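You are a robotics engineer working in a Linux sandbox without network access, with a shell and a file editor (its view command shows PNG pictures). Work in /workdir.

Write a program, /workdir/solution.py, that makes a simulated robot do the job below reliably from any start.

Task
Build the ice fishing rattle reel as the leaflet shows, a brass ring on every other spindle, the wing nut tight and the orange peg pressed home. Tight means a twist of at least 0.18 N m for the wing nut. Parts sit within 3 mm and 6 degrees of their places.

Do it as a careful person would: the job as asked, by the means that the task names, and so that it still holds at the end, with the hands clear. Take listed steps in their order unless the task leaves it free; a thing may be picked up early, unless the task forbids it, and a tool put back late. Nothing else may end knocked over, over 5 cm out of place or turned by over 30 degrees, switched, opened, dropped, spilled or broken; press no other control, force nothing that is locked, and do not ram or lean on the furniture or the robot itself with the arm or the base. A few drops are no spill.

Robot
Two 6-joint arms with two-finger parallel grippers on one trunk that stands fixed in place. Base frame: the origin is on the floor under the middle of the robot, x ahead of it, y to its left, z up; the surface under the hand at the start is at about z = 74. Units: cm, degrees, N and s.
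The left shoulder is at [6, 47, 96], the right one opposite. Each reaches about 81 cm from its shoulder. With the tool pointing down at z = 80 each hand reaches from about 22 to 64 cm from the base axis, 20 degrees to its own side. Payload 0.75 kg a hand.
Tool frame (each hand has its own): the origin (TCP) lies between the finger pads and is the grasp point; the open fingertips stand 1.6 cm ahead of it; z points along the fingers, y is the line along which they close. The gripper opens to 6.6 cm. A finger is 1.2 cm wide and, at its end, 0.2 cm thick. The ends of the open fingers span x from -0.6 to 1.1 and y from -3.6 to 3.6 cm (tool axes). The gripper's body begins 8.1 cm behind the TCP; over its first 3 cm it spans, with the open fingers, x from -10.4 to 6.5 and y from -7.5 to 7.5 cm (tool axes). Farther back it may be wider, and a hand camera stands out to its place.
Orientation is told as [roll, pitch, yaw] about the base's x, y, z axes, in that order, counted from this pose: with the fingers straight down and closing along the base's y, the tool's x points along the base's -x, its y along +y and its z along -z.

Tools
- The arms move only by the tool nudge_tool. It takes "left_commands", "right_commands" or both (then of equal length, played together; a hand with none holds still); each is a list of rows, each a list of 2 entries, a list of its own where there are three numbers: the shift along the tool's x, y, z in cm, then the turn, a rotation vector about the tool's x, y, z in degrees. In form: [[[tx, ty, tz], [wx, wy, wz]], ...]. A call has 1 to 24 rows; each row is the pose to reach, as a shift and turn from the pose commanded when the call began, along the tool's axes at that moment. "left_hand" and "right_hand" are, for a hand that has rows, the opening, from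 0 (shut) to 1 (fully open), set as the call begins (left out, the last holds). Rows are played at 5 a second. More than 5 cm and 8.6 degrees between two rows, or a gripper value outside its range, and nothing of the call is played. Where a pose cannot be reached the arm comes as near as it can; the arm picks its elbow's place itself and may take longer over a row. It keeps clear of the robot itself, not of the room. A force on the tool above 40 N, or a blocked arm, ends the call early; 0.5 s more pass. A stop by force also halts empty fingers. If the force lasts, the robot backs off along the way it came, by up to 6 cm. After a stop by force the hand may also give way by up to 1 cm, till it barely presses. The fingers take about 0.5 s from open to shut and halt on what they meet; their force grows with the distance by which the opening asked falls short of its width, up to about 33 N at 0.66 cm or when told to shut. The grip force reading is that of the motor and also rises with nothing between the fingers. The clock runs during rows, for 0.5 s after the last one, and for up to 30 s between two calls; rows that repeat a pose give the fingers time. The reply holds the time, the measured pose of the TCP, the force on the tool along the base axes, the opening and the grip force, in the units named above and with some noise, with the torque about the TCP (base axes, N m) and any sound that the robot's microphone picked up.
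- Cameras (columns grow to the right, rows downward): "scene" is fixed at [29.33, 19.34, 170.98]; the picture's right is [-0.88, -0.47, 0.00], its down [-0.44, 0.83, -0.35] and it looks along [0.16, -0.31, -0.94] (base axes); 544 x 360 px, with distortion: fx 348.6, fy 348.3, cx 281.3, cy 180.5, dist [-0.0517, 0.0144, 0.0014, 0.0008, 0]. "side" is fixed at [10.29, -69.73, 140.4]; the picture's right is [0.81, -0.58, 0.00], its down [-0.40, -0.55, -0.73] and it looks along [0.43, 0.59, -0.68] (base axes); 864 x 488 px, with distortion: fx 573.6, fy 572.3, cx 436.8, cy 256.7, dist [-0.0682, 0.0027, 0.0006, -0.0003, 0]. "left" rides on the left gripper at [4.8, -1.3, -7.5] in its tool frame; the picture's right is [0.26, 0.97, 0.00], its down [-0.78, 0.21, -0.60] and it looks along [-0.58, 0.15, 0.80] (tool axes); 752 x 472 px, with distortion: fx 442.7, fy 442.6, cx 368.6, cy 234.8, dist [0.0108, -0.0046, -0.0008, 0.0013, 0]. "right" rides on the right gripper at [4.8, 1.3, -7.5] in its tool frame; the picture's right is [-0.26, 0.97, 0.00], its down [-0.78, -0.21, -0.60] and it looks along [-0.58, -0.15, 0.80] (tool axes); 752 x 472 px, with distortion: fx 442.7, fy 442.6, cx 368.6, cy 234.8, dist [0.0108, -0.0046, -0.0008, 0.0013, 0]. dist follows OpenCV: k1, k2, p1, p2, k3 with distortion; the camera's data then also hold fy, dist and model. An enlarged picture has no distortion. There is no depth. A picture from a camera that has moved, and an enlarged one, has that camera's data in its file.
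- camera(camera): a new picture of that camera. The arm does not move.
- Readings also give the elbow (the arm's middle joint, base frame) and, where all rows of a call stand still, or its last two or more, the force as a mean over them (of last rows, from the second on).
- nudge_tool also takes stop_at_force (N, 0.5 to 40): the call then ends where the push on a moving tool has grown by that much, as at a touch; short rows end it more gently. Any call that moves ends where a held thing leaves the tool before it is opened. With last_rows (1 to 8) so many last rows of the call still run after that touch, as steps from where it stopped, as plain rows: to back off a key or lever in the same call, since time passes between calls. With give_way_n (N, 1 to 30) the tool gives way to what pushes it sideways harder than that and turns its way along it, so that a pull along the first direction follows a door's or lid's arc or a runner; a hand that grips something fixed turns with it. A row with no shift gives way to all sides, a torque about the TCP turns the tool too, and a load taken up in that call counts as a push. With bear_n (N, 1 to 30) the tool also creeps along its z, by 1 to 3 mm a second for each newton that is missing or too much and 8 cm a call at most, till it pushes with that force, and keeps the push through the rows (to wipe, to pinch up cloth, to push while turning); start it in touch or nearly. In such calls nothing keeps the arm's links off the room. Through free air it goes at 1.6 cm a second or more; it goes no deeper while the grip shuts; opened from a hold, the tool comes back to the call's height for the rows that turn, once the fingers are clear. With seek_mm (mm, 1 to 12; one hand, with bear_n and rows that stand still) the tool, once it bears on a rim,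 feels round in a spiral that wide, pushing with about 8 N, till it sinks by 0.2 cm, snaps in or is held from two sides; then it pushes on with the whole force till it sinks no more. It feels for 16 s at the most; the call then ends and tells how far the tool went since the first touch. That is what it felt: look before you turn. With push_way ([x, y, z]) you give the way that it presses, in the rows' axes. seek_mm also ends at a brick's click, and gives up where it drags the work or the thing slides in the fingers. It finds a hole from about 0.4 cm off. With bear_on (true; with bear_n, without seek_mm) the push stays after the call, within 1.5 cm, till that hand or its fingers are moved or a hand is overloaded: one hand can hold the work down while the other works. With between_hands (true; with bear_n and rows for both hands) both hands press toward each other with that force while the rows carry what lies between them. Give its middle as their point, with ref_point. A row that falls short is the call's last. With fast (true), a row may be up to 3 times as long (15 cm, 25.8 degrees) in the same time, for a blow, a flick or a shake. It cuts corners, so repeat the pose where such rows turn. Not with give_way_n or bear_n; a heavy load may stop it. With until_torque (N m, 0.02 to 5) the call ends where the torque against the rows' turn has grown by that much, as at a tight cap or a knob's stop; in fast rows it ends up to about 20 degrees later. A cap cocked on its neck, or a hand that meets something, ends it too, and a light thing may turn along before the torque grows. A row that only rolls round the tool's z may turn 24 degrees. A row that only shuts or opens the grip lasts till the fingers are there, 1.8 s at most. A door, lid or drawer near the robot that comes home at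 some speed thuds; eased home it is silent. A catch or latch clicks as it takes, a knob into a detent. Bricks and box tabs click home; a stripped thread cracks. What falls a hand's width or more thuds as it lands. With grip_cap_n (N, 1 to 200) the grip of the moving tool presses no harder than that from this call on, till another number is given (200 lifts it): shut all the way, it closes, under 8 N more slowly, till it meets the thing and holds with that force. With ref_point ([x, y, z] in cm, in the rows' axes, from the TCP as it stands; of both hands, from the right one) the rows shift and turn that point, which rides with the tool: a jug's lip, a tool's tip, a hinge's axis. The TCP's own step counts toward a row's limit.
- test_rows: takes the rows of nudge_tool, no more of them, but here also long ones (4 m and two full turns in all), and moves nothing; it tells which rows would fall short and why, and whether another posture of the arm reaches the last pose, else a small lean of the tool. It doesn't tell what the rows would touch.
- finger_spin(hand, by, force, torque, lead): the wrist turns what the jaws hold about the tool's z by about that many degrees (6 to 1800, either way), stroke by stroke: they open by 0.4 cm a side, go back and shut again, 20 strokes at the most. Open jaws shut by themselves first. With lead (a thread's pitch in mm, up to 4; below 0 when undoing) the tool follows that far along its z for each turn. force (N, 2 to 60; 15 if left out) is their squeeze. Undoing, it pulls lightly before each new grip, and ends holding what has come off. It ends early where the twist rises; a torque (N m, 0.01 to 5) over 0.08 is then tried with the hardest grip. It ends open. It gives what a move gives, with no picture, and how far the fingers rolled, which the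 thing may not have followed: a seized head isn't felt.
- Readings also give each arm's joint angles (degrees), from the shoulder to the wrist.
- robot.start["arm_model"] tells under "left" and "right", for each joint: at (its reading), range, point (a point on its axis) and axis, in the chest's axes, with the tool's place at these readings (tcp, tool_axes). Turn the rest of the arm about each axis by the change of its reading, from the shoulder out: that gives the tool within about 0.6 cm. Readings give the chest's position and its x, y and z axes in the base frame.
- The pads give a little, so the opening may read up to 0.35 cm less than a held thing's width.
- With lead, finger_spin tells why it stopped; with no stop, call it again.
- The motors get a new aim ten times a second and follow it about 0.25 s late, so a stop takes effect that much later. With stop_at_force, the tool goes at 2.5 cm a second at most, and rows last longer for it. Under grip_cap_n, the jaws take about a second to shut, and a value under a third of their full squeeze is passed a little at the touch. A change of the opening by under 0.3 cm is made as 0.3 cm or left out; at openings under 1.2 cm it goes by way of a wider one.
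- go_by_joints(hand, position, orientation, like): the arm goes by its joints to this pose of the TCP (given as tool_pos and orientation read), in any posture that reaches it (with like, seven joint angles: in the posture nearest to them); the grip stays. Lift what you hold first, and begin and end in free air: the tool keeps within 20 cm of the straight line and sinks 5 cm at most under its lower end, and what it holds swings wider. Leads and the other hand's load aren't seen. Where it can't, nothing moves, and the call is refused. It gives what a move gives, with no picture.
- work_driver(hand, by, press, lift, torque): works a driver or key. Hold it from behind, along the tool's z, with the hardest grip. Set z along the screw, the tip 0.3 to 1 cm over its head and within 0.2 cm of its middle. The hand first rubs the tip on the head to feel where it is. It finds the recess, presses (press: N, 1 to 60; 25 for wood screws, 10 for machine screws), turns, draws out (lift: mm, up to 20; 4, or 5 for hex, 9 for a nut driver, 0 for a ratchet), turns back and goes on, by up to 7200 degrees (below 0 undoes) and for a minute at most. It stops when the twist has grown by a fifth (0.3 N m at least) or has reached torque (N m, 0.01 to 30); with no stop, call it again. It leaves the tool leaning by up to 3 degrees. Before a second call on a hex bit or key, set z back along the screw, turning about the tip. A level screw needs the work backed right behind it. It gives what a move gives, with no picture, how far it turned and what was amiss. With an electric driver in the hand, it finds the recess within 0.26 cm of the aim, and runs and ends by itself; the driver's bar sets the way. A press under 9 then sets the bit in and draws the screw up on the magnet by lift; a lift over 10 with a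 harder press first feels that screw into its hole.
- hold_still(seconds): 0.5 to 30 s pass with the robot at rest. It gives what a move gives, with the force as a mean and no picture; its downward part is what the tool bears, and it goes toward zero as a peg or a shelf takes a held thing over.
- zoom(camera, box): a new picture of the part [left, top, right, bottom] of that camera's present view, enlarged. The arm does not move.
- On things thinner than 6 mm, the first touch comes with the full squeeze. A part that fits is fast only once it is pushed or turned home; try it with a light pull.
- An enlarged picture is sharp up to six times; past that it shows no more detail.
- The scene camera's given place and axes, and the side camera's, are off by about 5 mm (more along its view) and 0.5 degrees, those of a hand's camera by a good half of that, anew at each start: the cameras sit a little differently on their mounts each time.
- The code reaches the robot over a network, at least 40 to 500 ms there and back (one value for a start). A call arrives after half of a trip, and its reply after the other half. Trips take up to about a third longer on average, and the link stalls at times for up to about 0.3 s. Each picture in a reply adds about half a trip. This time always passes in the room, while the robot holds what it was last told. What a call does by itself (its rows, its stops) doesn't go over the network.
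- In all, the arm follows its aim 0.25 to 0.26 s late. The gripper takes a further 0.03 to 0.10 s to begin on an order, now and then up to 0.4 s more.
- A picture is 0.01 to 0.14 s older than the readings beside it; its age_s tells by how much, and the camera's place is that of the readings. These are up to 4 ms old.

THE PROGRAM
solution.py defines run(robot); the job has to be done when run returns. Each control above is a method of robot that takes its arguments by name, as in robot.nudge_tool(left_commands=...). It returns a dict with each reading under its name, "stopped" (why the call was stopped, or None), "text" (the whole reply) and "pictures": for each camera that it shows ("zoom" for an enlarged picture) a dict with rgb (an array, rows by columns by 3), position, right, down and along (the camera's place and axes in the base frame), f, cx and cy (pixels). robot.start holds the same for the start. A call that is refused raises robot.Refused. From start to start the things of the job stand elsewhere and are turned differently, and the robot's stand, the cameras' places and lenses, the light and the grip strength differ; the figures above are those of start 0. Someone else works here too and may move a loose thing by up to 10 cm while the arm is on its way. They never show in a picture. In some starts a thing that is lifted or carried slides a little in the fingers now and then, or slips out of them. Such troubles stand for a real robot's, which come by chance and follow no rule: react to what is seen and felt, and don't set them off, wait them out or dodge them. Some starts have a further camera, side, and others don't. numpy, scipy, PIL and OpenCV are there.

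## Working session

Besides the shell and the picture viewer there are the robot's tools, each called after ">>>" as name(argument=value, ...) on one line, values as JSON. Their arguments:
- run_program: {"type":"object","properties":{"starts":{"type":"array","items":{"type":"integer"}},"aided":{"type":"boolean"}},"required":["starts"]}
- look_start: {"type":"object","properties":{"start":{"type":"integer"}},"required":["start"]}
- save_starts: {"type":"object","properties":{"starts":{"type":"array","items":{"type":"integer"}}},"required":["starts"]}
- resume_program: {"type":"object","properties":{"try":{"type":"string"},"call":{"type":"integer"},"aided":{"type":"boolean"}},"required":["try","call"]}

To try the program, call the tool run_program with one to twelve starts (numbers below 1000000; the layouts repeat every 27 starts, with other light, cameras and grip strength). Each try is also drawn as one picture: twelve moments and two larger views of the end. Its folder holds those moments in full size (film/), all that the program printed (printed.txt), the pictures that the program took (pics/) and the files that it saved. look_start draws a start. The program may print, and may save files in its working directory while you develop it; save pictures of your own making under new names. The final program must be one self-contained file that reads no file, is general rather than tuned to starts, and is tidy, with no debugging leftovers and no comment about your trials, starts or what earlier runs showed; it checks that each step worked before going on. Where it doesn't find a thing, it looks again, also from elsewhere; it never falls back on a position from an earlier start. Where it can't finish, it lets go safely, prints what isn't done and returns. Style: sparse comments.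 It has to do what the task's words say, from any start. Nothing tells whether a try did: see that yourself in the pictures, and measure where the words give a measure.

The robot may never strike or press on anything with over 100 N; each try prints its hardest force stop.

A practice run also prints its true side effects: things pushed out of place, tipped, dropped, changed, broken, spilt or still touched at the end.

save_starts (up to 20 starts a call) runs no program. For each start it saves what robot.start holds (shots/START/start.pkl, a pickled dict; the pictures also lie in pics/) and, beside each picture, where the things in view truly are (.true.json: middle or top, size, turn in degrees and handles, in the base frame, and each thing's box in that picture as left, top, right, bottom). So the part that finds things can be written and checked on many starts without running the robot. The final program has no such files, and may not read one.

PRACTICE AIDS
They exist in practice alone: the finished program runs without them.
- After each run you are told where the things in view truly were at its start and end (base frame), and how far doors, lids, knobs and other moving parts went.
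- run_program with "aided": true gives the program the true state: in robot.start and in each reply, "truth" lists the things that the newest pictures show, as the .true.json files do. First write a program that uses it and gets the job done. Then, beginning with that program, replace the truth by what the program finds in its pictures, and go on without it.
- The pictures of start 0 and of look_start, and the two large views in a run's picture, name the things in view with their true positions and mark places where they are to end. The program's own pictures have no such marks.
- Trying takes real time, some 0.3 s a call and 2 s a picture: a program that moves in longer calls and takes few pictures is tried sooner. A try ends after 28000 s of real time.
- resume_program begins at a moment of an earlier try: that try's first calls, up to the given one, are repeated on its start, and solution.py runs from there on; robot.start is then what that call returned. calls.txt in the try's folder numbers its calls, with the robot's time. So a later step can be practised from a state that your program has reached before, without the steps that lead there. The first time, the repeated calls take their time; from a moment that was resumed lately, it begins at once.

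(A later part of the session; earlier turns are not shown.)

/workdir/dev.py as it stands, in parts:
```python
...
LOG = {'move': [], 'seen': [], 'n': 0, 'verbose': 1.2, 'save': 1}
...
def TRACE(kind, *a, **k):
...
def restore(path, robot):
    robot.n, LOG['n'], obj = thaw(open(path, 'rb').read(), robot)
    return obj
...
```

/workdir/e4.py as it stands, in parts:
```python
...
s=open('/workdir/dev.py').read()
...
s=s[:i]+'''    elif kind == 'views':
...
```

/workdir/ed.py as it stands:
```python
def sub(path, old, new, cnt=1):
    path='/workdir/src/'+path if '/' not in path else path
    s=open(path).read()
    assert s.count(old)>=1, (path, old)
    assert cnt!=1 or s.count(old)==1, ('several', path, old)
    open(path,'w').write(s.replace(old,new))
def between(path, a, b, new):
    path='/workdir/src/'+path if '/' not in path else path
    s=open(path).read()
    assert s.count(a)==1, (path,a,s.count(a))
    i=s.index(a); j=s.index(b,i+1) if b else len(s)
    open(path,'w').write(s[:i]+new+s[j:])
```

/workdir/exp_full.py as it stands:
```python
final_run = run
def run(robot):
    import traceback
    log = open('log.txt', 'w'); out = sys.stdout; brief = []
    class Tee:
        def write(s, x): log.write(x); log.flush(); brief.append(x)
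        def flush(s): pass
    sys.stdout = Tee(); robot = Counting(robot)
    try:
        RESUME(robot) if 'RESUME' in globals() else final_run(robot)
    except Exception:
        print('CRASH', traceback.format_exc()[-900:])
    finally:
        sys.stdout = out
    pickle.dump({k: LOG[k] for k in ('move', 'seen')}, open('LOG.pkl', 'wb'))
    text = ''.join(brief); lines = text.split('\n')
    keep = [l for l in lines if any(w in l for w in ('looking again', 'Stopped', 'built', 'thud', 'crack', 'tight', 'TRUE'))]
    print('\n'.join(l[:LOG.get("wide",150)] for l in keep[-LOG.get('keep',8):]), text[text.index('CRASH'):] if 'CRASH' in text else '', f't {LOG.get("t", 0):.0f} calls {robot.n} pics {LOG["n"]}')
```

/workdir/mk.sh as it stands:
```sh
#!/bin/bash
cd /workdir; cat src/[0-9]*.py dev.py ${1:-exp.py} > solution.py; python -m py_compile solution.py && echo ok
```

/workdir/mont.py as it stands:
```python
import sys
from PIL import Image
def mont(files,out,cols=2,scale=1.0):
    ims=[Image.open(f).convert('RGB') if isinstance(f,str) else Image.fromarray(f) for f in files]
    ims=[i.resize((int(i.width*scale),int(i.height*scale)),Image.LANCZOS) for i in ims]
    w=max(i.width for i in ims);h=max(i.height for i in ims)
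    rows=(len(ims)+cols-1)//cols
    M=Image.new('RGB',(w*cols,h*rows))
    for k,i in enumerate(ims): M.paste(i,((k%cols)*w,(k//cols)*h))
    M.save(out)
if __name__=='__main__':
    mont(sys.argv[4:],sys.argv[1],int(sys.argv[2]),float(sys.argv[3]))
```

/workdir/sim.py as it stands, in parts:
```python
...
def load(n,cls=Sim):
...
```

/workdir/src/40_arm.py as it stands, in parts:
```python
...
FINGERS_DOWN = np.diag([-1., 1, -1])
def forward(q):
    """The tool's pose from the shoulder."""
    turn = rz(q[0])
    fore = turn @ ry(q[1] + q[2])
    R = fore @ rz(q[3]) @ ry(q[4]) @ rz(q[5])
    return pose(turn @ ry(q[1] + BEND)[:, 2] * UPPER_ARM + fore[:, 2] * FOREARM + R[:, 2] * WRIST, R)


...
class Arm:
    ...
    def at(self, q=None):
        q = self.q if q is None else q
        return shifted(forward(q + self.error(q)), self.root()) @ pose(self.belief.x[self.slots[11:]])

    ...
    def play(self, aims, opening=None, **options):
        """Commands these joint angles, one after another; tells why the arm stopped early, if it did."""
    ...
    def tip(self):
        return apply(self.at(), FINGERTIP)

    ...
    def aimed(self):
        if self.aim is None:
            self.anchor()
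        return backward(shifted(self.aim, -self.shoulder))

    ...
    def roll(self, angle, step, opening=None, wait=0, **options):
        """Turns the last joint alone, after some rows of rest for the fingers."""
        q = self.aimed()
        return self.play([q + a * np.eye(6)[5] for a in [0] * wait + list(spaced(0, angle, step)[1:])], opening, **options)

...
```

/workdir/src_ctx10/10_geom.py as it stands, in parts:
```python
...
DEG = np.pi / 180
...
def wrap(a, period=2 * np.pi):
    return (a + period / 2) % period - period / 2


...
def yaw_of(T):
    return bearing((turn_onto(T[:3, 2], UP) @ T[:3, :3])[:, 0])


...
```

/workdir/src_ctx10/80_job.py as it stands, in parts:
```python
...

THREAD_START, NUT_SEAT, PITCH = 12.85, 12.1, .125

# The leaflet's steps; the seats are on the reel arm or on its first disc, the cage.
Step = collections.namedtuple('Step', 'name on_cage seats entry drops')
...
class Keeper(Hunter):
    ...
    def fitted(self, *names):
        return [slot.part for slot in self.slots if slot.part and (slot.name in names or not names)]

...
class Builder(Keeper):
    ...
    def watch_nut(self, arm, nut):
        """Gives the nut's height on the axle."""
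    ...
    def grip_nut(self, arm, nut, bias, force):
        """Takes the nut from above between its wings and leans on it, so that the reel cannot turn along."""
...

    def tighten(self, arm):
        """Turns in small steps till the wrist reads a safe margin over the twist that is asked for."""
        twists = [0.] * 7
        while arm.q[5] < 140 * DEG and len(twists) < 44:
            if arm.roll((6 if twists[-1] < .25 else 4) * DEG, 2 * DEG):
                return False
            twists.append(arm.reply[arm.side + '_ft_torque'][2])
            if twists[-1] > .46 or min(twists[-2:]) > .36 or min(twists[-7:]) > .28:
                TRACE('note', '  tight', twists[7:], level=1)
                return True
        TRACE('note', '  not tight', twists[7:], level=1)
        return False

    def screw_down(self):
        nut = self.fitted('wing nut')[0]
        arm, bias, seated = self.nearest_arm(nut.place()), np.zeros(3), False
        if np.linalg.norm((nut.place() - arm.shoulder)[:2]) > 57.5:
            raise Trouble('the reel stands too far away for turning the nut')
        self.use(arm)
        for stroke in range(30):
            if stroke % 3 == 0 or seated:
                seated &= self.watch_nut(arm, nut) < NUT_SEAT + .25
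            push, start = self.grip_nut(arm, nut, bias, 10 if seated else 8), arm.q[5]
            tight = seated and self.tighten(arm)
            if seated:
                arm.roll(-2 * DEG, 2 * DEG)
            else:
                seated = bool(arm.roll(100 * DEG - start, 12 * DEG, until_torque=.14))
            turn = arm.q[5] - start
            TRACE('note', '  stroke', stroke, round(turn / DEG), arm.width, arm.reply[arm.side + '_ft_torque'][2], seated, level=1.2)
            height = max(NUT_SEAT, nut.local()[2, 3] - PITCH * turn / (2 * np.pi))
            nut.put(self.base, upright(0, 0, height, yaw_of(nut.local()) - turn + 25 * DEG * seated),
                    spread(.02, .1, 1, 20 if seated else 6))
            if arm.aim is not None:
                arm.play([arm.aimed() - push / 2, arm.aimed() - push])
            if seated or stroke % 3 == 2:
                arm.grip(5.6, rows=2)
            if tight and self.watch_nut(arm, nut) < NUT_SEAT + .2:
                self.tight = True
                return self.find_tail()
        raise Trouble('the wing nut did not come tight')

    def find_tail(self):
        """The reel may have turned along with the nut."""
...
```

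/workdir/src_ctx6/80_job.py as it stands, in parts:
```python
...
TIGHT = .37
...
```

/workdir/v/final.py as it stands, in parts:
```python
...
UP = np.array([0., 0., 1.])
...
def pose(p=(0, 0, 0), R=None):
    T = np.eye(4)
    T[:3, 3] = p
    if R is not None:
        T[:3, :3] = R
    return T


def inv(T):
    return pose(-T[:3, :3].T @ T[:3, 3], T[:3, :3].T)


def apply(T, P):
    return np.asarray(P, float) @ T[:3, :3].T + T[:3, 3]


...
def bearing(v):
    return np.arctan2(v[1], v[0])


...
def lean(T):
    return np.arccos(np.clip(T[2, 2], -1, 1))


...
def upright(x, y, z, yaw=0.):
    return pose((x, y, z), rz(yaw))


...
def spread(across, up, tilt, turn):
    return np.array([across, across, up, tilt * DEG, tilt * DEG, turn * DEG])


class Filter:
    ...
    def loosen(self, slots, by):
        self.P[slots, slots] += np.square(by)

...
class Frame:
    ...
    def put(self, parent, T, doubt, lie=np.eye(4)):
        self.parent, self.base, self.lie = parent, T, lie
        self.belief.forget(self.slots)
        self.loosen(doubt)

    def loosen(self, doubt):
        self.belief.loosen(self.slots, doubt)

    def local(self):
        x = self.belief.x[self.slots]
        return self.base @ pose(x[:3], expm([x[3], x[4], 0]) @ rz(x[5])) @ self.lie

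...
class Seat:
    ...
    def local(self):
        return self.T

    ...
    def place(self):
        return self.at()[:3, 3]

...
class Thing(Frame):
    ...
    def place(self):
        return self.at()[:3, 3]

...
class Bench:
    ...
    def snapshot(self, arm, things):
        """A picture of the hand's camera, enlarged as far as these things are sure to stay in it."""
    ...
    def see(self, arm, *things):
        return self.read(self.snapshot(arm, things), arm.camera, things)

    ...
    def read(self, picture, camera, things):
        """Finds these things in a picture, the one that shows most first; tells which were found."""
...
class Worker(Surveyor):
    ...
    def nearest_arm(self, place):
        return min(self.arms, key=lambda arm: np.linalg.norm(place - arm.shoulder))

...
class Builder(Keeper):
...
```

```bash
cd /workdir; cat runs/059_start345/log.txt | cut -c1-150
```

```text
H 0 12.908
H 3 12.727
H 6 12.544
H 9 12.358
H 10 12.299
H 11 12.24
H 12 12.172
T hand -0 nut -0 cage -0.0 wing -0 M 0.03 F [0.9, -2.4, 27.7] w 1.56 z 86.42 h 12.166 1 1
T hand 11 nut 9 cage 0.2 wing 2 M 0.05 F [0.4, -0.9, 24.3] w 1.58 z 86.32 h 12.160 1 1
T hand 23 nut 16 cage 0.3 wing 7 M 0.03 F [0.1, -1.5, 22.2] w 1.62 z 86.14 h 12.157 1 1
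T hand 35 nut 26 cage 0.5 wing 10 M 0.04 F [3.4, -3.9, 21.4] w 1.62 z 86.06 h 12.151 1 1
T hand 48 nut 37 cage 0.9 wing 11 M 0.08 F [1.9, -4.9, 21.5] w 1.63 z 86.02 h 12.145 1 1
T hand 59 nut 48 cage 1.6 wing 12 M 0.09 F [2.5, -4.2, 24.5] w 1.63 z 86.02 h 12.141 1 1
T hand 71 nut 59 cage 2.5 wing 13 M 0.07 F [2.4, -3.2, 26.2] w 1.63 z 86.05 h 12.153 1 1
T hand 83 nut 70 cage 3.3 wing 13 M 0.08 F [2.7, -4.2, 25.3] w 1.63 z 86.00 h 12.137 1 1
T hand 95 nut 83 cage 4.2 wing 12 M 0.11 F [2.8, -4.4, 24.9] w 1.63 z 86.02 h 12.143 1 1
T hand 107 nut 93 cage 4.9 wing 14 M 0.06 F [1.9, -3.7, 24.7] w 1.62 z 86.02 h 12.144 1 1
T hand 119 nut 104 cage 5.5 wing 15 M 0.1 F [2.4, -4.4, 25.5] w 1.62 z 86.01 h 12.146 1 1
T hand 131 nut 116 cage 5.6 wing 15 M 0.11 F [0.9, -3.3, 23.9] w 1.62 z 86.01 h 12.142 1 1
T hand 143 nut 127 cage 5.6 wing 16 M 0.13 F [1.6, -5.8, 24.5] w 1.62 z 86.02 h 12.143 1 1
T hand 155 nut 140 cage 5.6 wing 15 M 0.15 F [0.0, -2.5, 23.8] w 1.62 z 86.00 h 12.136 1 1
T hand 167 nut 151 cage 5.7 wing 16 M 0.13 F [0.1, -0.1, 22.6] w 1.62 z 86.00 h 12.129 1 1
T hand 179 nut 163 cage 5.8 wing 16 M 0.17 F [2.6, -5.7, 24.1] w 1.62 z 85.98 h 12.123 1 1
T hand 185 nut 169 cage 5.8 wing 15 M 0.16 F [1.1, -4.4, 18.9] w 1.62 z 86.00 h 12.135 1 1
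T hand 191 nut 174 cage 6.0 wing 16 M 0.18 F [2.9, -4.4, 25.2] w 1.62 z 85.99 h 12.137 1 1
T hand 197 nut 181 cage 6.0 wing 16 M 0.18 F [-0.4, -1.7, 23.2] w 1.62 z 86.00 h 12.136 1 1
T hand 203 nut 186 cage 6.1 wing 16 M 0.2 F [2.0, -3.8, 25.0] w 1.62 z 85.98 h 12.132 1 1
T hand 209 nut 193 cage 6.2 wing 16 M 0.17 F [4.7, -5.6, 23.7] w 1.62 z 86.00 h 12.132 1 1
T hand 214 nut 197 cage 6.2 wing 17 M 0.18 F [0.3, -0.8, 21.2] w 1.62 z 85.98 h 12.134 1 1
T hand 221 nut 204 cage 6.3 wing 17 M 0.2 F [-0.6, 0.0, 22.5] w 1.62 z 85.98 h 12.127 1 1
H 13 12.145
T hand -0 nut -0 cage -0.0 wing 0 M 0.03 F [0.2, -1.2, 28.3] w 1.55 z 86.35 h 12.130 1 1
T hand 12 nut 1 cage -0.0 wing 11 M 0.05 F [1.5, -3.9, 25.1] w 1.59 z 86.09 h 12.130 1 1
T hand 22 nut 4 cage 0.1 wing 19 M 0.21 F [-0.2, -1.6, 24.7] w 1.61 z 85.98 h 12.124 1 1
T hand 29 nut 10 cage 0.3 wing 19 M 0.2 F [-0.6, -1.2, 24.9] w 1.62 z 85.98 h 12.120 1 1
T hand 35 nut 16 cage 0.3 wing 19 M 0.2 F [-0.6, -0.5, 23.9] w 1.62 z 85.97 h 12.113 1 1
T hand 40 nut 21 cage 0.4 wing 19 M 0.23 F [-0.1, -1.3, 24.9] w 1.62 z 85.97 h 12.109 1 1
T hand 46 nut 27 cage 0.4 wing 19 M 0.25 F [1.5, -1.1, 25.3] w 1.62 z 85.99 h 12.114 1 1
T hand 52 nut 33 cage 0.5 wing 19 M 0.21 F [-0.9, -0.7, 24.6] w 1.62 z 85.98 h 12.115 1 1
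T hand 58 nut 40 cage 0.6 wing 19 M 0.26 F [0.1, 0.2, 24.5] w 1.62 z 85.97 h 12.115 1 1
T hand 64 nut 45 cage 0.7 wing 19 M 0.27 F [1.8, -2.1, 25.0] w 1.62 z 85.98 h 12.115 1 1
T hand 70 nut 51 cage 0.8 wing 20 M 0.23 F [1.3, -0.2, 23.9] w 1.62 z 85.98 h 12.114 1 1
T hand 76 nut 56 cage 0.8 wing 20 M 0.32 F [0.2, -2.3, 23.5] w 1.62 z 85.98 h 12.112 1 1
T hand 80 nut 60 cage 0.8 wing 20 M 0.31 F [1.3, -3.1, 24.4] w 1.62 z 85.97 h 12.109 1 1
T hand 84 nut 61 cage 0.8 wing 23 M 0.16 F [-2.1, 1.8, 21.5] w 1.62 z 85.97 h 12.109 1 1
T hand 90 nut 62 cage 0.8 wing 29 M 0.22 F [-2.0, 1.5, 22.7] w 1.63 z 85.96 h 12.102 1 1
T hand 96 nut 67 cage 0.9 wing 29 M 0.32 F [0.8, 0.0, 23.0] w 1.63 z 85.95 h 12.096 1 1
T hand 100 nut 71 cage 1.1 wing 29 M 0.31 F [-0.3, -0.6, 25.5] w 1.63 z 85.98 h 12.104 1 1
T hand 103 nut 73 cage 1.0 wing 30 M 0.41 F [-0.8, 0.7, 24.1] w 1.64 z 85.96 h 12.106 1 1
T hand 104 nut 74 cage 1.1 wing 31 M 0.88 F [-0.7, 0.1, 23.1] w 1.64 z 85.95 h 12.101 1 1
T hand 110 nut 79 cage 6.6 wing 31 M 0.49 F [-4.0, 5.3, 22.4] w 1.65 z 85.96 h 12.101 1 1
T hand 114 nut 83 cage 10.3 wing 31 M 0.52 F [-2.7, 4.4, 23.5] w 1.65 z 85.96 h 12.100 1 1
T hand 118 nut 88 cage 14.8 wing 31 M 0.43 F [-2.1, 6.1, 21.0] w 1.65 z 85.94 h 12.091 1 1
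T hand 118 nut 88 cage 14.9 wing 31 M 0.97 F [-1.8, 2.2, 23.1] w 1.65 z 85.96 h 12.099 1 1
H 12.128740806099653
```

```bash
cd /workdir; for f in runs/05[46]_start*/log.txt; do grep -B1 -m1 "  tail" $f | head -1 | cut -c1-40; done | awk '{print $(NF-1), $NF}' | tr '\n' ';' ; echo; for f in runs/05[46]_start*/log.txt; do grep "nut at" $f | tail -1 | sed 's/.*\[\(.*\)\] base.*/\1/' | awk '{printf "%s ", $3}'; done; echo; cat src/30_vision.py src/35_filter.py
```

```text
base [31.21;base [41.84;base [31.93;base [36.91;base [35.12;base [36.85;base [29.7;base [29.12;base [40.71;base [28.22;base [38.27;base [35.16;base [40.39;[ 43.0;base [30.01;base [28.92;base [38.46;base [35.86;base [38.13;base [39.99;base [39.21;base [40.39;base [40.66;base [35.57;
12.09 12.09 12.12 12.11 12.15 12.15 12.15 12.1 12.14 12.1 12.08 12.11 12.13 12.13 12.1 12.16 12.12 12.18 12.12 12.1 12.11 12.17 12.18 12.1 
# ---------------------------------------------------------------- pictures

class Picture:
    def __init__(self, data):
        self.rgb = np.ascontiguousarray(data['rgb'])
        self.size = np.array(self.rgb.shape[1::-1])
        self.f = np.array([data['f'], data.get('fy', data['f'])])
        self.centre = np.array([data['cx'], data['cy']])
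        self.dist = data.get('dist')
        u, _, v = np.linalg.svd(np.array([data['right'], data['down'], data['along']]).T)
        self.T = pose(data['position'], u @ v)
        self.tone = cv2.GaussianBlur(20 * np.sqrt(self.rgb.astype('f4') + 8), (0, 0), .7)

    def pixel(self, P):
        """Pixels of points given in the camera's frame."""
        u = P[..., :2] / np.maximum(P[..., 2:], .1)
        if self.dist is not None:
            k, x, y = self.dist, u[..., 0], u[..., 1]
            r = np.minimum(x * x + y * y, 2)
            g = 1 + r * (k[0] + r * (k[1] + r * k[4]))
            u = np.stack([x * g + 2 * k[2] * x * y + k[3] * (r + 2 * x * x),
                          y * g + k[2] * (r + 2 * y * y) + 2 * k[3] * x * y], -1)
        return u * self.f + self.centre

    def crop(self, middle, radius):
        part = copy.copy(self)
        low = np.clip(middle - radius, 0, self.size - 20).astype(int)
        high = np.clip(middle + radius, low + 20, self.size).astype(int)
        part.rgb, part.tone = (image[low[1]:high[1], low[0]:high[0]].copy() for image in (self.rgb, self.tone))
        part.size, part.centre = high - low, self.centre - low
        return part

    def shows(self, uv, margin=0):
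        return ((uv >= margin) & (uv <= self.size - 1 - margin)).all(-1)

    def outline(self, shape, T, cover):
        """The edge points of a shape at T that are in sight, and their directions."""
        eye = inv(T)[:3, 3]
        P, D = shape.edges(eye)
        C = apply(T, P)
        use = self.shows(self.pixel(C), 4) & (C[:, 2] > 1)
        use[use] = ~shape.hides(P[use], eye)
        use[use] = ~cover.hides(C[use], np.zeros(3))
        return P[use], D[use]

    def trace(self, T, P, D):
        uv = self.pixel(apply(T, P))
        along = unit(self.pixel(apply(T, P + .01 * D)) - uv)
        return uv, np.c_[-along[:, 1], along[:, 0]]

    def crossings(self, uv, across, reach):
        """Offset and strength of the picture's edges along each point's normal."""
        steps = np.arange(-reach - 2, reach + 3)
        line = uv[:, None] + across[:, None] * steps[:, None]
        along = np.c_[across[:, 1], -across[:, 0]][:, None]
        profile = sum(sample(self.tone, line + k * along) for k in (-3, -1.5, 0, 1.5, 3)) / 5
        slope = np.linalg.norm(profile[:, 2:] - profile[:, :-2], axis=2) / 3.5
        a, b, c = slope[:, :-2], slope[:, 1:-1], slope[:, 2:]
        peak = (b > a) & (b >= c)
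        return steps[2:-2] + np.where(peak, .5 * (a - c) / np.minimum(a - 2 * b + c, -1e-6), 0), b * peak

    def floor(self):
        """The edge strength that grain alone gives."""
        grain = self.tone[2::4, 2:] - self.tone[2::4, :-2]
        return .35 + .45 * np.percentile(np.linalg.norm(grain, axis=2), 35)

    def search(self, shape, guesses, cover, reach, step=None, mute=None):
        """Slides the outline of each guess over the picture; gives (guess, pose), the best on its edges first."""
        step = step or int(np.clip(self.f[0] / guesses[0][2, 3] / 22, 1, 5))
        small = cv2.GaussianBlur(cv2.resize(self.tone, None, fx=1 / step, fy=1 / step,
                                            interpolation=cv2.INTER_AREA), (0, 0), .8)
        gx, gy = cv2.Sobel(small, -1, 1, 0) / 8, cv2.Sobel(small, -1, 0, 1) / 8
        slopes = [np.linalg.norm(gx * np.cos(a) + gy * np.sin(a), axis=2) for a in np.arange(8) * np.pi / 8]
        slopes = [np.sqrt(np.minimum(s, 12)) for s in slopes]
        if mute is not None:
            slopes = np.array(slopes) * (1 - cv2.resize(mute.astype('f4'), small.shape[1::-1], interpolation=cv2.INTER_AREA))
        r = int(reach / step) + 1
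        maps = [np.pad(slopes[k] - .6 * slopes[(k + 4) % 8], r + 2) for k in range(8)]
        found = []
        for n, T in enumerate(guesses):
            P, D = self.outline(shape, T, cover)
            if len(P) < 12:
                continue
            uv, across = self.trace(T, P[::1 + len(P) // 300], D[::1 + len(P) // 300])
            ways = np.round(np.arctan2(across[:, 1], across[:, 0]) / np.pi * 8).astype(int) % 8
            spots = np.round((uv + .5) / step + 1.5).astype(int)
            score = sum(maps[k][v:v + 2 * r + 1, u:u + 2 * r + 1] for (u, v), k in zip(spots, ways)) / len(uv)
            for _ in range(2):
                v, u = np.unravel_index(score.argmax(), score.shape)
                ray = apply(T, P.mean(0))
                goal = ray / ray[2] + np.r_[np.array([u - r, v - r]) * step / self.f, 0]
                found.append((score[v, u], n, pose(R=turn_onto(ray, goal)) @ T))
                score[max(v - 4, 0):v + 5, max(u - 4, 0):u + 5] = -9
        return [f[1:] for f in sorted(found, key=lambda f: -f[0])]

    def fit(self, shape, T, expected, spread, cover):
        """Draws the outline onto the picture's edges, starting at T, under a prior of covariance spread.

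        Gives the pose, the information that the edges hold about it, and the share of the outline that was met;
        that share is cut where only the round parts were met, and not those that tell the turn.
        """
        prior, floor = np.linalg.inv(spread), self.floor()
        coarse = np.clip(self.f[0] / T[2, 3] * .09, 3, 12)
        for n, gate in enumerate(np.r_[np.geomspace(coarse, 1.1, 7), 1, 1]):
            if n in (0, 2, 5):
                P, D = self.outline(shape, T, cover)
                if len(P) < 12:
                    return T, np.zeros((6, 6)), 0.
            uv, across = self.trace(T, P, D)
            C = apply(T, P)
            g = across * self.f / C[:, 2:]
            g = np.c_[g, -(g * C[:, :2]).sum(1) / C[:, 2]] @ T[:3, :3]
            J = np.c_[g, np.cross(P, g)]
            where, strength = self.crossings(uv, across, int(2 * gate + 2))
            worth = np.sqrt(np.clip(strength - floor, 0, 10) / 10)
            rows, x, pull = np.arange(len(P)), np.zeros(6), offset(T, expected)
            for _ in range(4):
                weights = worth * np.exp(-.5 * ((where - (J @ x)[:, None]) / gate) ** 2)
                best = weights.argmax(1)
                w = weights[rows, best] * min(.7, 20 / len(P))
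                info = J.T @ (J * w[:, None])
                x = np.linalg.solve(info + prior, J.T @ (w * where[rows, best]) + prior @ pull)
            T = bump(T, x)
        met = ((np.abs(where - (J @ x)[:, None]) < 1.2) & (strength > 1.5 * floor)).any(1)
        telling = np.abs(J[:, 5]) > .4 * self.f[0] / C[:, 2]
        TRACE('share', met.sum() / (len(P) + 8), met[telling].sum(), telling.sum())
        return T, info, min(met.sum() / (len(P) + 8), (met[telling].sum() + 4) / (telling.sum() + 4) + .2)

    def support(self, shape, T, cover):
        """The share of the outline that lies on edges, in the direction in which it is least, and the outline's length."""
        P, D = self.outline(shape, T, cover)
        if len(P) < 12:
            return 0., 0
        uv, across = self.trace(T, P, D)
        where, strength = self.crossings(uv, across, 4)
        met = ((np.abs(where) < 1.2) & (strength > 1.5 * self.floor())).any(1)
        weights = (np.array([heading(k * np.pi / 6)[:2] for k in range(6)]) @ across.T) ** 6
        return (weights @ met / (weights.sum(1) + 2)).min(), len(P)


def sample(image, uv):
    uv = uv.astype('f4')
    return cv2.remap(image, uv[..., 0], uv[..., 1], cv2.INTER_LINEAR, borderMode=cv2.BORDER_REPLICATE)


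# ---------------------------------------------------------------- where things are

def spread(across, up, tilt, turn):
    return np.array([across, across, up, tilt * DEG, tilt * DEG, turn * DEG])


class Filter:
    """A Kalman filter over the errors of all frames: arms, cameras and things."""
    NOISE = np.diag(spread(.012, .012, .05, .05) ** 2)

    def __init__(self):
        self.x, self.P = np.zeros(0), np.zeros((0, 0))

    def add(self, count):
        self.x, self.P = np.pad(self.x, (0, count)), np.pad(self.P, (0, count))
        return np.arange(len(self.x) - count, len(self.x))

    def forget(self, slots):
        self.x[slots] = self.P[slots] = self.P[:, slots] = 0

    def loosen(self, slots, by):
        self.P[slots, slots] += np.square(by)

    def predict(self, camera, thing):
        """The thing's pose from the camera, its Jacobian and its covariance."""
        T = inv(camera.at()) @ thing.at()
        H = np.zeros((6, len(self.x)))
        for i in set(camera.chain()) ^ set(thing.chain()):
            self.x[i] += 1e-5
            H[:, i] = offset(T, inv(camera.at()) @ thing.at()) / 1e-5
            self.x[i] -= 1e-5
        return T, H, H @ self.P @ H.T + self.NOISE

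    def doubt(self, frame, thing):
        """How unsure it is where the thing stands across the frame's axis."""
        return np.sqrt(np.linalg.eigvalsh(self.predict(frame, thing)[2][:2, :2])[1])

    def update(self, camera, thing, seen, info):
        before = self.x.copy()
        for _ in range(2):
            T, H, S = self.predict(camera, thing)
            gain = self.P @ H.T @ np.linalg.inv(S)
            self.x = before + gain @ (offset(T, seen) + H @ (self.x - before))
        self.P = self.P - gain @ (S - np.linalg.inv(np.linalg.inv(S) + info)) @ gain.T


class Frame:
    """A pose on a parent frame, with an error in the filter."""

    def __init__(self, belief, parent, T, doubt):
        self.belief, self.slots = belief, belief.add(6)
        self.put(parent, T, doubt)

    def put(self, parent, T, doubt, lie=np.eye(4)):
        self.parent, self.base, self.lie = parent, T, lie
        self.belief.forget(self.slots)
        self.loosen(doubt)

    def loosen(self, doubt):
        self.belief.loosen(self.slots, doubt)

    def local(self):
        x = self.belief.x[self.slots]
        return self.base @ pose(x[:3], expm([x[3], x[4], 0]) @ rz(x[5])) @ self.lie

    def at(self):
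        return self.local() if self.parent is None else self.parent.at() @ self.local()

    def chain(self):
        return list(self.slots) + ([] if self.parent is None else self.parent.chain())


class Seat:
    """A fixed pose on a frame."""

    def __init__(self, parent, T):
        self.parent, self.T = parent, T

    def local(self):
        return self.T

    def at(self):
        return self.parent.at() @ self.T

    def place(self):
        return self.at()[:3, 3]

    def chain(self):
        return self.parent.chain()


class Thing(Frame):
    def __init__(self, belief, kind, parent=None):
        super().__init__(belief, parent, np.eye(4), np.zeros(6))
        self.kind, self.name, self.shape, self.period = kind, kind.name, kind.shape, kind.period
        self.last = self.home = None
        self.mirages = []

    def place(self):
        return self.at()[:3, 3]

    def lying(self):
        return self.lie[2, 2] < .5

    def raised(self):
        """Whether it rests on something other than the bench."""
        T = self.at() @ inv(self.lie)
        return T[2, 3] > TABLE + .9 or lean(T) > 12 * DEG

    def hide(self):
        self.put(None, np.eye(4), np.zeros(6))

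    def lose(self):
        self.last = self.last if self.lost() else self.at()
        self.hide()

    def lost(self):
        return self.place()[2] < TABLE / 2

    def nearest_lie(self, T):
        """Tells a pose as a lie and, as level as it can be, the frame under it."""
        turns = [pose(R=rz(a)) for a in np.arange(0, 2 * np.pi, self.period or 3 * DEG)]
        ways = itertools.product(self.kind.lies, self.shape.flips, turns)
        return min(((lie, T @ flip @ turn @ inv(lie)) for lie, flip, turn in ways), key=lambda way: lean(way[1]))

    def slack(self):
        """How far the thing may have moved unnoticed: on the bench, on another thing or in the fingers."""
        turn = 10 if self.period or self.lying() else 0
        if self.parent is None:
            return spread(.6, .25, 0 if self.shape is BASE else 2, turn)
        return spread(.05, .1, 1, turn) if isinstance(self.parent, Thing) else spread(.4, .4, 8, turn)

    def hosts(self):
        """The thing itself and all that it sits on."""
        return [self] + (self.parent.hosts() if isinstance(self.parent, Thing) else [])


def match(picture, camera, thing, shape, cover):
    """Looks for the shape where the filter allows the thing to be; gives a score and what the filter would take in."""
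    belief, before = thing.belief, thing.belief.x
    T, H, S = belief.predict(camera, thing)
    middle = apply(T, shape.skin.mean(0))
    if middle[2] < 1:
        return 0., None
    view = turn_onto(middle, UP) @ T[:3, :3]
    *across, deep = np.sqrt(np.diag(view @ S[:3, :3] @ view.T))
    size, distance = np.ptp(shape.skin, axis=0).max() / 2, np.linalg.norm(middle)
    spin = np.r_[0, 0, 0, thing.lie[2, :3]]
    turn_doubt = min(2.5 * np.sqrt(spin @ S @ spin), np.pi if thing.lying() else thing.period / 2)
    turns = spaced(-turn_doubt, turn_doubt, .4 / size) if turn_doubt * size > .2 else [0.]
    scale_doubt = 2 * deep / distance
    scales = spaced(1 - scale_doubt, 1 + scale_doubt, .2 / size) if scale_doubt * size > .25 else [1.]
    guesses = []
    for a in turns:
        belief.x = before + a * belief.P @ H.T @ spin / (spin @ S @ spin)
        G = inv(camera.at()) @ thing.at()
        guesses += [(belief.x, a * a / (spin @ S @ spin), shifted(G, (k - 1) * middle)) for k in scales]
    reach = (3.5 * max(across) + .15) * picture.f[0] / distance
    best = 0., None
    for k, start in picture.search(shape, [guess[2] for guess in guesses], cover, reach)[:4]:
        belief.x, odd, _ = guesses[k]
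        T, _, S = belief.predict(camera, thing)
        seen, info, share = picture.fit(shape, start, T, S, cover)
        miss = offset(T, seen)
        odd += miss @ np.linalg.solve(S, miss)
        TRACE('cand', thing, picture, seen, cover, share, odd, miss)
        score = share - .005 * odd - .02 * max(odd - 16, 0)
        if score > best[0]:
            best = score, (belief.x, seen, info)
    belief.x = before
    return best


def sight(picture, camera, thing, cover, least=.5, shape=None, result=None):
    """Tells whether the thing is where the filter allows it to be; if so, the filter takes it in."""
    score, found = result or match(picture, camera, thing, shape or thing.shape, cover)
    TRACE('sight', thing, picture, camera, cover, score > least, found, shape or thing.shape)
    if score > least:
        thing.belief.x, seen, info = found
        thing.belief.update(camera, thing, seen, info)
    return score > least
```

```bash
cd /workdir; cat > t.py <<'E'
from ed import *
f='src/80_job.py'
between(f,"    def tighten(self, arm):","    def screw_down(self):",'''    def cage_turn(self, arm):
        """The turn of the wrist and of the cage, both clockwise, as the hand that holds the nut sees it."""
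        self.base.loosen(spread(.25, 0, 0, 2))
        self.cage.loosen(spread(0, 0, .1, 5))
        self.see(arm, self.fitted('disc')[-1])
        return np.array([arm.q[5], -yaw_of(self.cage.at())])

    def tighten(self, arm):
        """Turns in small steps till the twist leaps or the reel turns along, and gives the twist at that point."""
        twists, before = [0.] * 3, self.cage_turn(arm)
        while arm.q[5] < 140 * DEG and len(twists) < 80:
            if arm.roll(np.interp(max(twists[-3:]), [.15, .3], [6, 2]) * DEG, 2 * DEG):
                break
            twists.append(arm.reply[arm.side + '_ft_torque'][2])
            if twists[-1] > .48:
                TRACE('note', '  tight', twists[3:], level=1)
                return twists[-1]
            if arm.q[5] > before[0] + 12 * DEG:
                now = self.cage_turn(arm)
                (wrist, cage), before = wrap(now - before, 2 * np.pi), now
                TRACE('note', '    cage', round(wrist / DEG), round(cage / DEG, 1), twists[-1], level=1)
                if cage > .35 * wrist:
                    TRACE('note', '  tight by drag', twists[3:], level=1)
                    return np.median(twists[-3:])
        TRACE('note', '  not tight', twists[3:], level=1)

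''')
sub(f,"arm, bias, seated = self.nearest_arm(nut.place()), np.zeros(3), False","arm, bias, seated, force = self.nearest_arm(nut.place()), np.zeros(3), False, 12")
sub(f,"self.grip_nut(arm, nut, bias, 10 if seated else 8), arm.q[5]\n            tight = seated and self.tighten(arm)","self.grip_nut(arm, nut, bias, force if seated else 8), arm.q[5]\n            twist = seated and self.tighten(arm)")
sub(f,"            if tight and self.watch_nut(arm, nut) < NUT_SEAT + .2:\n                self.tight = True\n                return self.find_tail()\n",
"            if twist and twist > TIGHT + WRIST_FRICTION and self.watch_nut(arm, nut) < NUT_SEAT + .2:\n                self.tight = True\n                return self.find_tail()\n            force = min(force + 2 * bool(twist), 16)\n")
sub(f,"THREAD_START, NUT_SEAT, PITCH = 12.85, 12.1, .125\n","THREAD_START, NUT_SEAT, PITCH = 12.85, 12.1, .125\nTIGHT, WRIST_FRICTION = .18, .1\n")
E
PYTHONPATH=/workdir python t.py; grep -n "def wrap" -A4 src/10_geom.py; cat exp_full.py > exp_t.py; cat >> exp_t.py <<'E'
def RESUME(robot):
    b=restore('/workdir/runs/056_start%d/ck_%d.pkl'%CASE,robot); LOG['keep']=3; LOG['wide']=500
    b.screw_down()
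CASE=(340,310)
E
./mk.sh exp_t.py
```

```text
91:def wrap(a, period=2 * np.pi):
92-    return (a + period / 2) % period - period / 2
93-
94-
95-def bearing(v):
ok
```

>>> resume_program(try="056_start340", call=310)

```text
start 340: the program ran to its end; ended at 961 s after 130 calls; force stops 0; side effects: none; picture: runs/060_start340/film.png
truly, at the start (base frame, cm): reel arm middle [46.9, -5.9, 80.5], turned 93.0 degrees; nylon spacer middle [26.7, 14.8, 74.6], turned -154.0 degrees; reel disc middle [41.7, 20.9, 75.2], turned -7.0 degrees; reel disc middle [59.6, 15.2, 75.2], turned 94.0 degrees; hub sleeve middle [26.0, 3.6, 75.6], turned -144.0 degrees; cage spindle middle [41.9, -23.4, 78.5], turned -68.0 degrees; cage spindle middle [45.9, -21.7, 78.5], turned -68.0 degrees; cage spindle middle [43.3, -27.1, 78.5], turned -68.0 degrees; cage spindle middle [47.4, -25.5, 78.5], turned -68.0 degrees; cage spindle middle [44.8, -30.8, 78.5], turned -68.0 degrees; cage spindle middle [48.9, -29.2, 78.5], turned -68.0 degrees; rattle ring middle [63.0, 3.9, 74.6], turned 72.0 degrees; rattle ring middle [61.0, -18.3, 74.6], turned -69.0 degrees; rattle ring middle [58.1, -12.0, 74.6], turned 49.0 degrees; drag washer middle [33.3, -18.3, 76.2], turned -103.0 degrees; steel collar middle [32.3, -22.7, 76.2], turned -103.0 degrees
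truly, at the end (base frame, cm): reel arm middle [42.6, -5.1, 80.5], turned 95.0 degrees; reel disc middle [43.1, -10.9, 83.9], turned 74.0 degrees; reel disc middle [43.1, -10.9, 78.4], turned 74.0 degrees; cage spindle middle [38.8, -12.0, 80.5], turned -73.0 degrees; cage spindle middle [44.3, -6.7, 80.5], turned -13.0 degrees; cage spindle middle [41.9, -15.2, 80.5], turned -61.0 degrees; cage spindle middle [40.1, -7.8, 80.5], turned -94.0 degrees; rattle ring middle [40.1, -7.7, 78.8], turned -132.0 degrees; rattle ring middle [47.4, -10.0, 78.8], turned 17.0 degrees; drag washer middle [43.1, -10.9, 85.3], turned -158.0 degrees; steel collar middle [43.1, -10.9, 85.8], turned -145.0 degrees; wing nut middle [43.1, -10.9, 87.1], turned -51.0 degrees; line guide peg middle [42.5, -37.4, 74.8], turned -128.0 degrees; parts board middle [32.3, -23.2, 75.4], turned -103.0 degrees; spindle stand middle [45.4, -26.3, 75.1], turned -68.0 degrees; leaflet middle [78.0, 1.5, 87.3], turned -88.0 degrees
  tight [0.09, 0.05, 0.16, 0.12, 0.09, 0.1, 0.1, 0.1, 0.13, 0.16, 0.17, 0.19, 0.13, 0.13, 0.15, 0.12, 0.17, 0.2, 0.21, 0.19, 0.21, 0.23, 0.22, 0.22, 0.23, 0.22, 0.23, 0.23, 0.26, 0.29, 0.27, 0.25, 0.27, 0.3, 0.29, 0.25, 0.24, 0.19, 0.34, 0.39, 0.57]  t 960 calls 440 pics 85
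```

```bash
cd /workdir; grep -v land runs/060_start340/log.txt | tail -28 | cut -c1-330; sed -i 's/^CASE=.*/CASE=(345,318)/' exp_t.py; ./mk.sh exp_t.py
```

```text
  stroke 5 180 1.54 0.05 False
  nut at [ 0.01 -0.01 12.53] base [ 43.08 -11.25]
  stroke 6 179 1.59 0.03 False
  stroke 7 180 1.56 0.0 False
  stroke 8 180 1.61 0.02 False
  nut at [ 0.01 -0.   12.34] base [ 43.08 -11.23]
  stroke 9 179 1.56 0.04 False
  stroke 10 179 1.54 0.06 False
  stroke 11 181 1.54 0.1 False
  nut at [ 0.    0.   12.16] base [ 43.1  -11.22]
  stroke 12 51 1.56 -0.16 True
  nut at [ 0.    0.01 12.12] base [ 43.17 -11.2 ]
    cage 17 0.3 0.16
    cage 12 0.1 0.09
    cage 18 0.2 0.1
    cage 17 0.2 0.17
    cage 15 0.1 0.13
    cage 17 0.2 0.17
    cage 14 0.1 0.19
    cage 13 0.1 0.22
    cage 15 0.1 0.23
    cage 13 0.1 0.27
    cage 14 -0.2 0.24
  tight [0.09, 0.05, 0.16, 0.12, 0.09, 0.1, 0.1, 0.1, 0.13, 0.16, 0.17, 0.19, 0.13, 0.13, 0.15, 0.12, 0.17, 0.2, 0.21, 0.19, 0.21, 0.23, 0.22, 0.22, 0.23, 0.22, 0.23, 0.23, 0.26, 0.29, 0.27, 0.25, 0.27, 0.3, 0.29, 0.25, 0.24, 0.19, 0.34, 0.39, 0.57]
  stroke 13 172 1.68 0.34 True
  nut at [-0.01  0.   12.17] base [ 43.03 -11.07]
  tail 95.2 0.35
  tail 95.2 0.29
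ok
```

>>> resume_program(try="056_start345", call=318)

```text
start 345: the program ran to its end; ended at 1079 s after 113 calls; force stops 0; side effects: none; picture: runs/061_start345/film.png
truly, at the start (base frame, cm): reel arm middle [41.2, 2.9, 80.5], turned -174.0 degrees; nylon spacer middle [28.7, -13.1, 74.6], turned -30.0 degrees; reel disc middle [38.9, 17.8, 75.2], turned -89.0 degrees; reel disc middle [53.7, 23.1, 75.2], turned 99.0 degrees; hub sleeve middle [25.0, 3.2, 75.6], turned -147.0 degrees; cage spindle middle [42.1, -19.7, 78.5], turned -99.0 degrees; cage spindle middle [46.4, -20.4, 78.5], turned -99.0 degrees; cage spindle middle [41.5, -23.6, 78.5], turned -99.0 degrees; cage spindle middle [45.8, -24.3, 78.5], turned -99.0 degrees; cage spindle middle [40.8, -27.6, 78.5], turned -99.0 degrees; cage spindle middle [45.2, -28.3, 78.5], turned -99.0 degrees; rattle ring middle [28.2, -17.9, 74.6], turned -6.0 degrees; rattle ring middle [44.3, -12.8, 74.6], turned -154.0 degrees; rattle ring middle [25.6, -45.4, 74.6], turned -120.0 degrees; drag washer middle [23.1, -22.6, 76.2], turned -91.0 degrees; steel collar middle [23.0, -27.1, 76.2], turned -91.0 degrees
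truly, at the end (base frame, cm): reel arm middle [37.1, -3.1, 80.5], turned -94.0 degrees; reel disc middle [37.6, 2.7, 78.4], turned -97.0 degrees; reel disc middle [37.5, 2.7, 84.0], turned 83.0 degrees; cage spindle middle [41.0, 0.1, 80.5], turned -84.0 degrees; cage spindle middle [37.0, -1.7, 80.5], turned -84.0 degrees; cage spindle middle [41.6, 4.4, 80.5], turned -156.0 degrees; cage spindle middle [33.5, 0.9, 80.5], turned -64.0 degrees; cage spindle middle [38.0, 7.1, 80.5], turned -96.0 degrees; cage spindle middle [34.0, 5.3, 80.5], turned -144.0 degrees; rattle ring middle [37.1, -1.8, 78.8], turned 172.0 degrees; drag washer middle [37.6, 2.7, 85.3], turned 146.0 degrees; steel collar middle [37.6, 2.7, 85.8], turned 144.0 degrees; wing nut middle [37.5, 2.8, 87.1], turned -127.0 degrees; line guide peg middle [34.6, -33.9, 74.8], turned -142.0 degrees; spindle stand middle [43.6, -23.9, 75.1], turned -99.0 degrees; parts board middle [23.0, -27.6, 75.4], turned -91.0 degrees
  tight [0.08, 0.07, 0.16, 0.2, 0.21, 0.19, 0.21, 0.25, 0.22, 0.22, 0.19, 0.26, 0.29, 0.29, 0.33, 0.35, 0.35, 0.38, 0.35, 0.38, 0.4, 0.42, 0.43, 0.44, 0.47, 0.45, 0.5]  t 1078 calls 431 pics 82
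```

```bash
cd /workdir; grep -v land runs/061_start345/log.txt | tail -22 | cut -c1-330
```

```text
  stroke 5 180 1.62 0.01 False
  nut at [-0.    0.   12.54] base [37.23  2.6 ]
  stroke 6 180 1.57 0.03 False
  stroke 7 180 1.55 0.06 False
  stroke 8 180 1.57 0.03 False
  nut at [-0.01 -0.   12.38] base [37.51  2.41]
  stroke 9 180 1.58 0.06 False
  stroke 10 179 1.59 0.01 False
  stroke 11 180 1.5 0.05 False
  nut at [-0.01 -0.   12.18] base [37.51  2.4 ]
  stroke 12 117 1.54 -0.11 True
  nut at [-0.    0.01 12.14] base [37.55  2.54]
    cage 17 0.3 0.16
    cage 14 0.3 0.19
    cage 15 0.2 0.22
    cage 13 0.2 0.29
    cage 13 0.3 0.4
  tight [0.08, 0.07, 0.16, 0.2, 0.21, 0.19, 0.21, 0.25, 0.22, 0.22, 0.19, 0.26, 0.29, 0.29, 0.33, 0.35, 0.35, 0.38, 0.35, 0.38, 0.4, 0.42, 0.43, 0.44, 0.47, 0.45, 0.5]
  stroke 13 84 1.59 0.2 True
  nut at [ 0.    0.   12.14] base [37.43  2.58]
  tail -94.5 0.31
  tail -94.5 0.26
```

```bash
cd /workdir; cat lib.py; python - <<'E'
from lib import *
import pickle
for run in ('059_start345','061_start345','056_start345','058_start340','060_start340','056_start340'):
    L=pickle.load(open(f'/workdir/runs/{run}/LOG.pkl','rb'))
    def yaw(s):
        T=forward(s['q'])@s['mount']@s['T']; return yaw_of(T)/DEG
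    nut=[s for s in L['seen'] if s['name']=='wing nut'][-1]
    disc=[s for s in L['seen'] if s['name']=='disc' and s['n']==nut['n']]
    base=[s for s in L['seen'] if s['name']=='reel arm' and s['n']>nut['n']]
    print(run,'nut %.0f'%yaw(nut),'disc',[round(yaw(d)) for d in disc],'base',[round(yaw(b)) for b in base])
E
```

```text
import glob,os,pickle,sys
sys.path.insert(0,'/workdir')
for _f in sorted(glob.glob('/workdir/src/[0-9]*.py'))+['/workdir/dev.py']: exec(compile(open(_f).read(),_f,'exec'))
from mont import mont
LOG['dir']='/workdir/v/see';os.makedirs(LOG['dir'],exist_ok=True)
def rect(pic,T,xr,yr,z=0,S=40,grid=1,plane='xy',gamma=1):
    a,b=np.meshgrid(np.arange(xr[0],xr[1],1/S),np.arange(yr[1],yr[0],-1/S))
    P=np.stack([a,b,a*0+z] if plane=='xy' else [a,a*0+z,b] if plane=='xz' else [a*0+z,a,b],-1)
    im=sample(pic.rgb,pic.pixel(apply(T,P)));im=(255*(im/255.)**gamma).astype('u1')
    for x in np.arange(np.ceil(xr[0]/grid)*grid,xr[1],grid):
        for y in np.arange(np.ceil(yr[0]/grid)*grid,yr[1],grid):
            cv2.circle(im,(int(round((x-xr[0])*S)),int(round((yr[1]-y)*S))),3 if abs(x)+abs(y)<1e-6 else 1,(0,255,255) if abs(x*y)>1e-6 else (255,0,255),-1)
    return im
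def mkpic(s):
    T=s['T'];return Picture(dict(rgb=s['rgb'],f=s['f'][0],fy=s['f'][1],cx=s['centre'][0],cy=s['centre'][1],position=T[:3,3],right=T[:3,0],down=T[:3,1],along=T[:3,2]))
059_start345 nut 92 disc [-3] base []
061_start345 nut -131 disc [19] base [-94, -94]
056_start345 nut -126 disc [21] base [-92, -92, -92, -91]
058_start340 nut -61 disc [122] base [87, 87]
060_start340 nut -51 disc [133] base [95, 95]
056_start340 nut -51 disc [134] base [95, 95, 97, 95]
```

```bash
cd /workdir; cat exp_full.py > exp_t.py; cat >> exp_t.py <<'E'
def fine_stroke(self,arm,nut,disc,bias,force,limit=.55,shots=True):
    print('H',round(self.watch_nut(arm,nut),3),'nut-cage %.0f'%(wrap(yaw_of(nut.at())-yaw_of(self.cage.at()),np.pi)/DEG))
    push=self.grip_nut(arm,nut,bias,force); last=None; tw=0
    while arm.q[5]<135*DEG and tw<limit:
        q5=arm.q[5]
        if last is not None: arm.roll((9 if tw<.16 else 6 if tw<.3 else 3)*DEG,2*DEG)
        r=arm.reply; s=arm.side; tw=r[s+'_ft_torque'][2]
        nut.put(self.base,upright(0,0,nut.local()[2,3],yaw_of(nut.local())-.6*(arm.q[5]-q5)),spread(.02,.05,.5,5))
        self.base.loosen(spread(.1,0,0,0)); self.cage.loosen(spread(0,0,0,2))
        pic=self.snapshot(arm,[nut,disc]); ok=self.read(pic,arm.camera,[nut,disc])
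        cv2.imwrite(f'tw{self.robot.n}.jpg',pic.rgb[...,::-1])
        now=np.array([bearing(arm.at()[:3,0]),yaw_of(nut.at()),yaw_of(disc.at())])
        if last is None: acc=np.zeros(3)
        else: acc+=wrap(now-last,np.pi/3)
        last=now
        off=apply(inv(arm.at()),apply(nut.at(),.4*UP))
        print(self.robot.n,'hand %.0f nut %.0f cage %.1f'%tuple(-acc/DEG),'wing %.0f'%(wrap(now[1]-now[0],np.pi)/DEG),'M',r[s+'_ft_torque'],'F',r[s+'_wrist_force'],'w',r[s+'_width'],'z %.2f'%arm.tip()[2],'h %.3f'%nut.local()[2,3],'x %.2f'%off[0],'lean %.1f'%(lean(arm.at()@pose(R=FINGERS_DOWN))/DEG))
    arm.roll(-2*DEG,2*DEG)
    if arm.aim is not None: arm.play([arm.aimed()-push/2,arm.aimed()-push])
    arm.grip(5.6,rows=2)
def RESUME(robot):
    b=restore('/workdir/runs/056_start%d/ck_%d.pkl'%CASE,robot); LOG['keep']=1; LOG['save']=0; LOG['verbose']=0
    nut = b.fitted('wing nut')[0]; disc=b.fitted('disc')[-1]; arm=b.nearest_arm(nut.place()); bias=np.zeros(3)
    class Done(Exception): pass
    plain=Builder.grip_nut
    def grip(self,arm,nut,bi,force):
        bias[:]=bi
        if force>8: raise Done
        return plain(self,arm,nut,bi,force)
    Builder.grip_nut=grip
    try: b.screw_down()
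    except Done: pass
    Builder.grip_nut=plain
    for k in range(3): fine_stroke(b,arm,nut,disc,bias,12)
    print('H',round(b.watch_nut(arm,nut),3),'nut-cage %.0f'%(wrap(yaw_of(nut.at())-yaw_of(b.cage.at()),np.pi)/DEG))
CASE=(345,318)
E
./mk.sh exp_t.py
```

```text
ok
```

>>> resume_program(try="056_start345", call=318)

```text
start 345: the program ran to its end; ended at 1141 s after 172 calls; force stops 0; side effects: none; picture: runs/062_start345/film.png
truly, at the start (base frame, cm): reel arm middle [41.2, 2.9, 80.5], turned -174.0 degrees; nylon spacer middle [28.7, -13.1, 74.6], turned -30.0 degrees; reel disc middle [38.9, 17.8, 75.2], turned -89.0 degrees; reel disc middle [53.7, 23.1, 75.2], turned 99.0 degrees; hub sleeve middle [25.0, 3.2, 75.6], turned -147.0 degrees; cage spindle middle [42.1, -19.7, 78.5], turned -99.0 degrees; cage spindle middle [46.4, -20.4, 78.5], turned -99.0 degrees; cage spindle middle [41.5, -23.6, 78.5], turned -99.0 degrees; cage spindle middle [45.8, -24.3, 78.5], turned -99.0 degrees; cage spindle middle [40.8, -27.6, 78.5], turned -99.0 degrees; cage spindle middle [45.2, -28.3, 78.5], turned -99.0 degrees; rattle ring middle [28.2, -17.9, 74.6], turned -6.0 degrees; rattle ring middle [44.3, -12.8, 74.6], turned -154.0 degrees; rattle ring middle [25.6, -45.4, 74.6], turned -120.0 degrees; drag washer middle [23.1, -22.6, 76.2], turned -91.0 degrees; steel collar middle [23.0, -27.1, 76.2], turned -91.0 degrees
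truly, at the end (base frame, cm): reel arm middle [37.2, -2.7, 80.5], turned -96.0 degrees; reel disc middle [37.8, 3.1, 78.4], turned -103.0 degrees; reel disc middle [37.8, 3.1, 83.9], turned 77.0 degrees; cage spindle middle [41.0, 0.1, 80.5], turned -92.0 degrees; cage spindle middle [36.8, -1.2, 80.5], turned -91.0 degrees; cage spindle middle [42.0, 4.4, 80.5], turned -160.0 degrees; cage spindle middle [33.6, 1.8, 80.5], turned -70.0 degrees; cage spindle middle [38.8, 7.4, 80.5], turned -104.0 degrees; rattle ring middle [36.8, -1.2, 78.8], turned 166.0 degrees; drag washer middle [37.8, 3.1, 85.3], turned 137.0 degrees; steel collar middle [37.8, 3.1, 85.8], turned 134.0 degrees; wing nut middle [37.8, 3.2, 87.0], turned 138.0 degrees; line guide peg middle [34.6, -33.9, 74.8], turned -142.0 degrees; spindle stand middle [43.6, -23.9, 75.1], turned -99.0 degrees; parts board middle [23.0, -27.6, 75.4], turned -91.0 degrees; leaflet middle [74.0, -1.4, 87.3], turned -85.0 degrees
  t 1140 calls 490 pics 122
```

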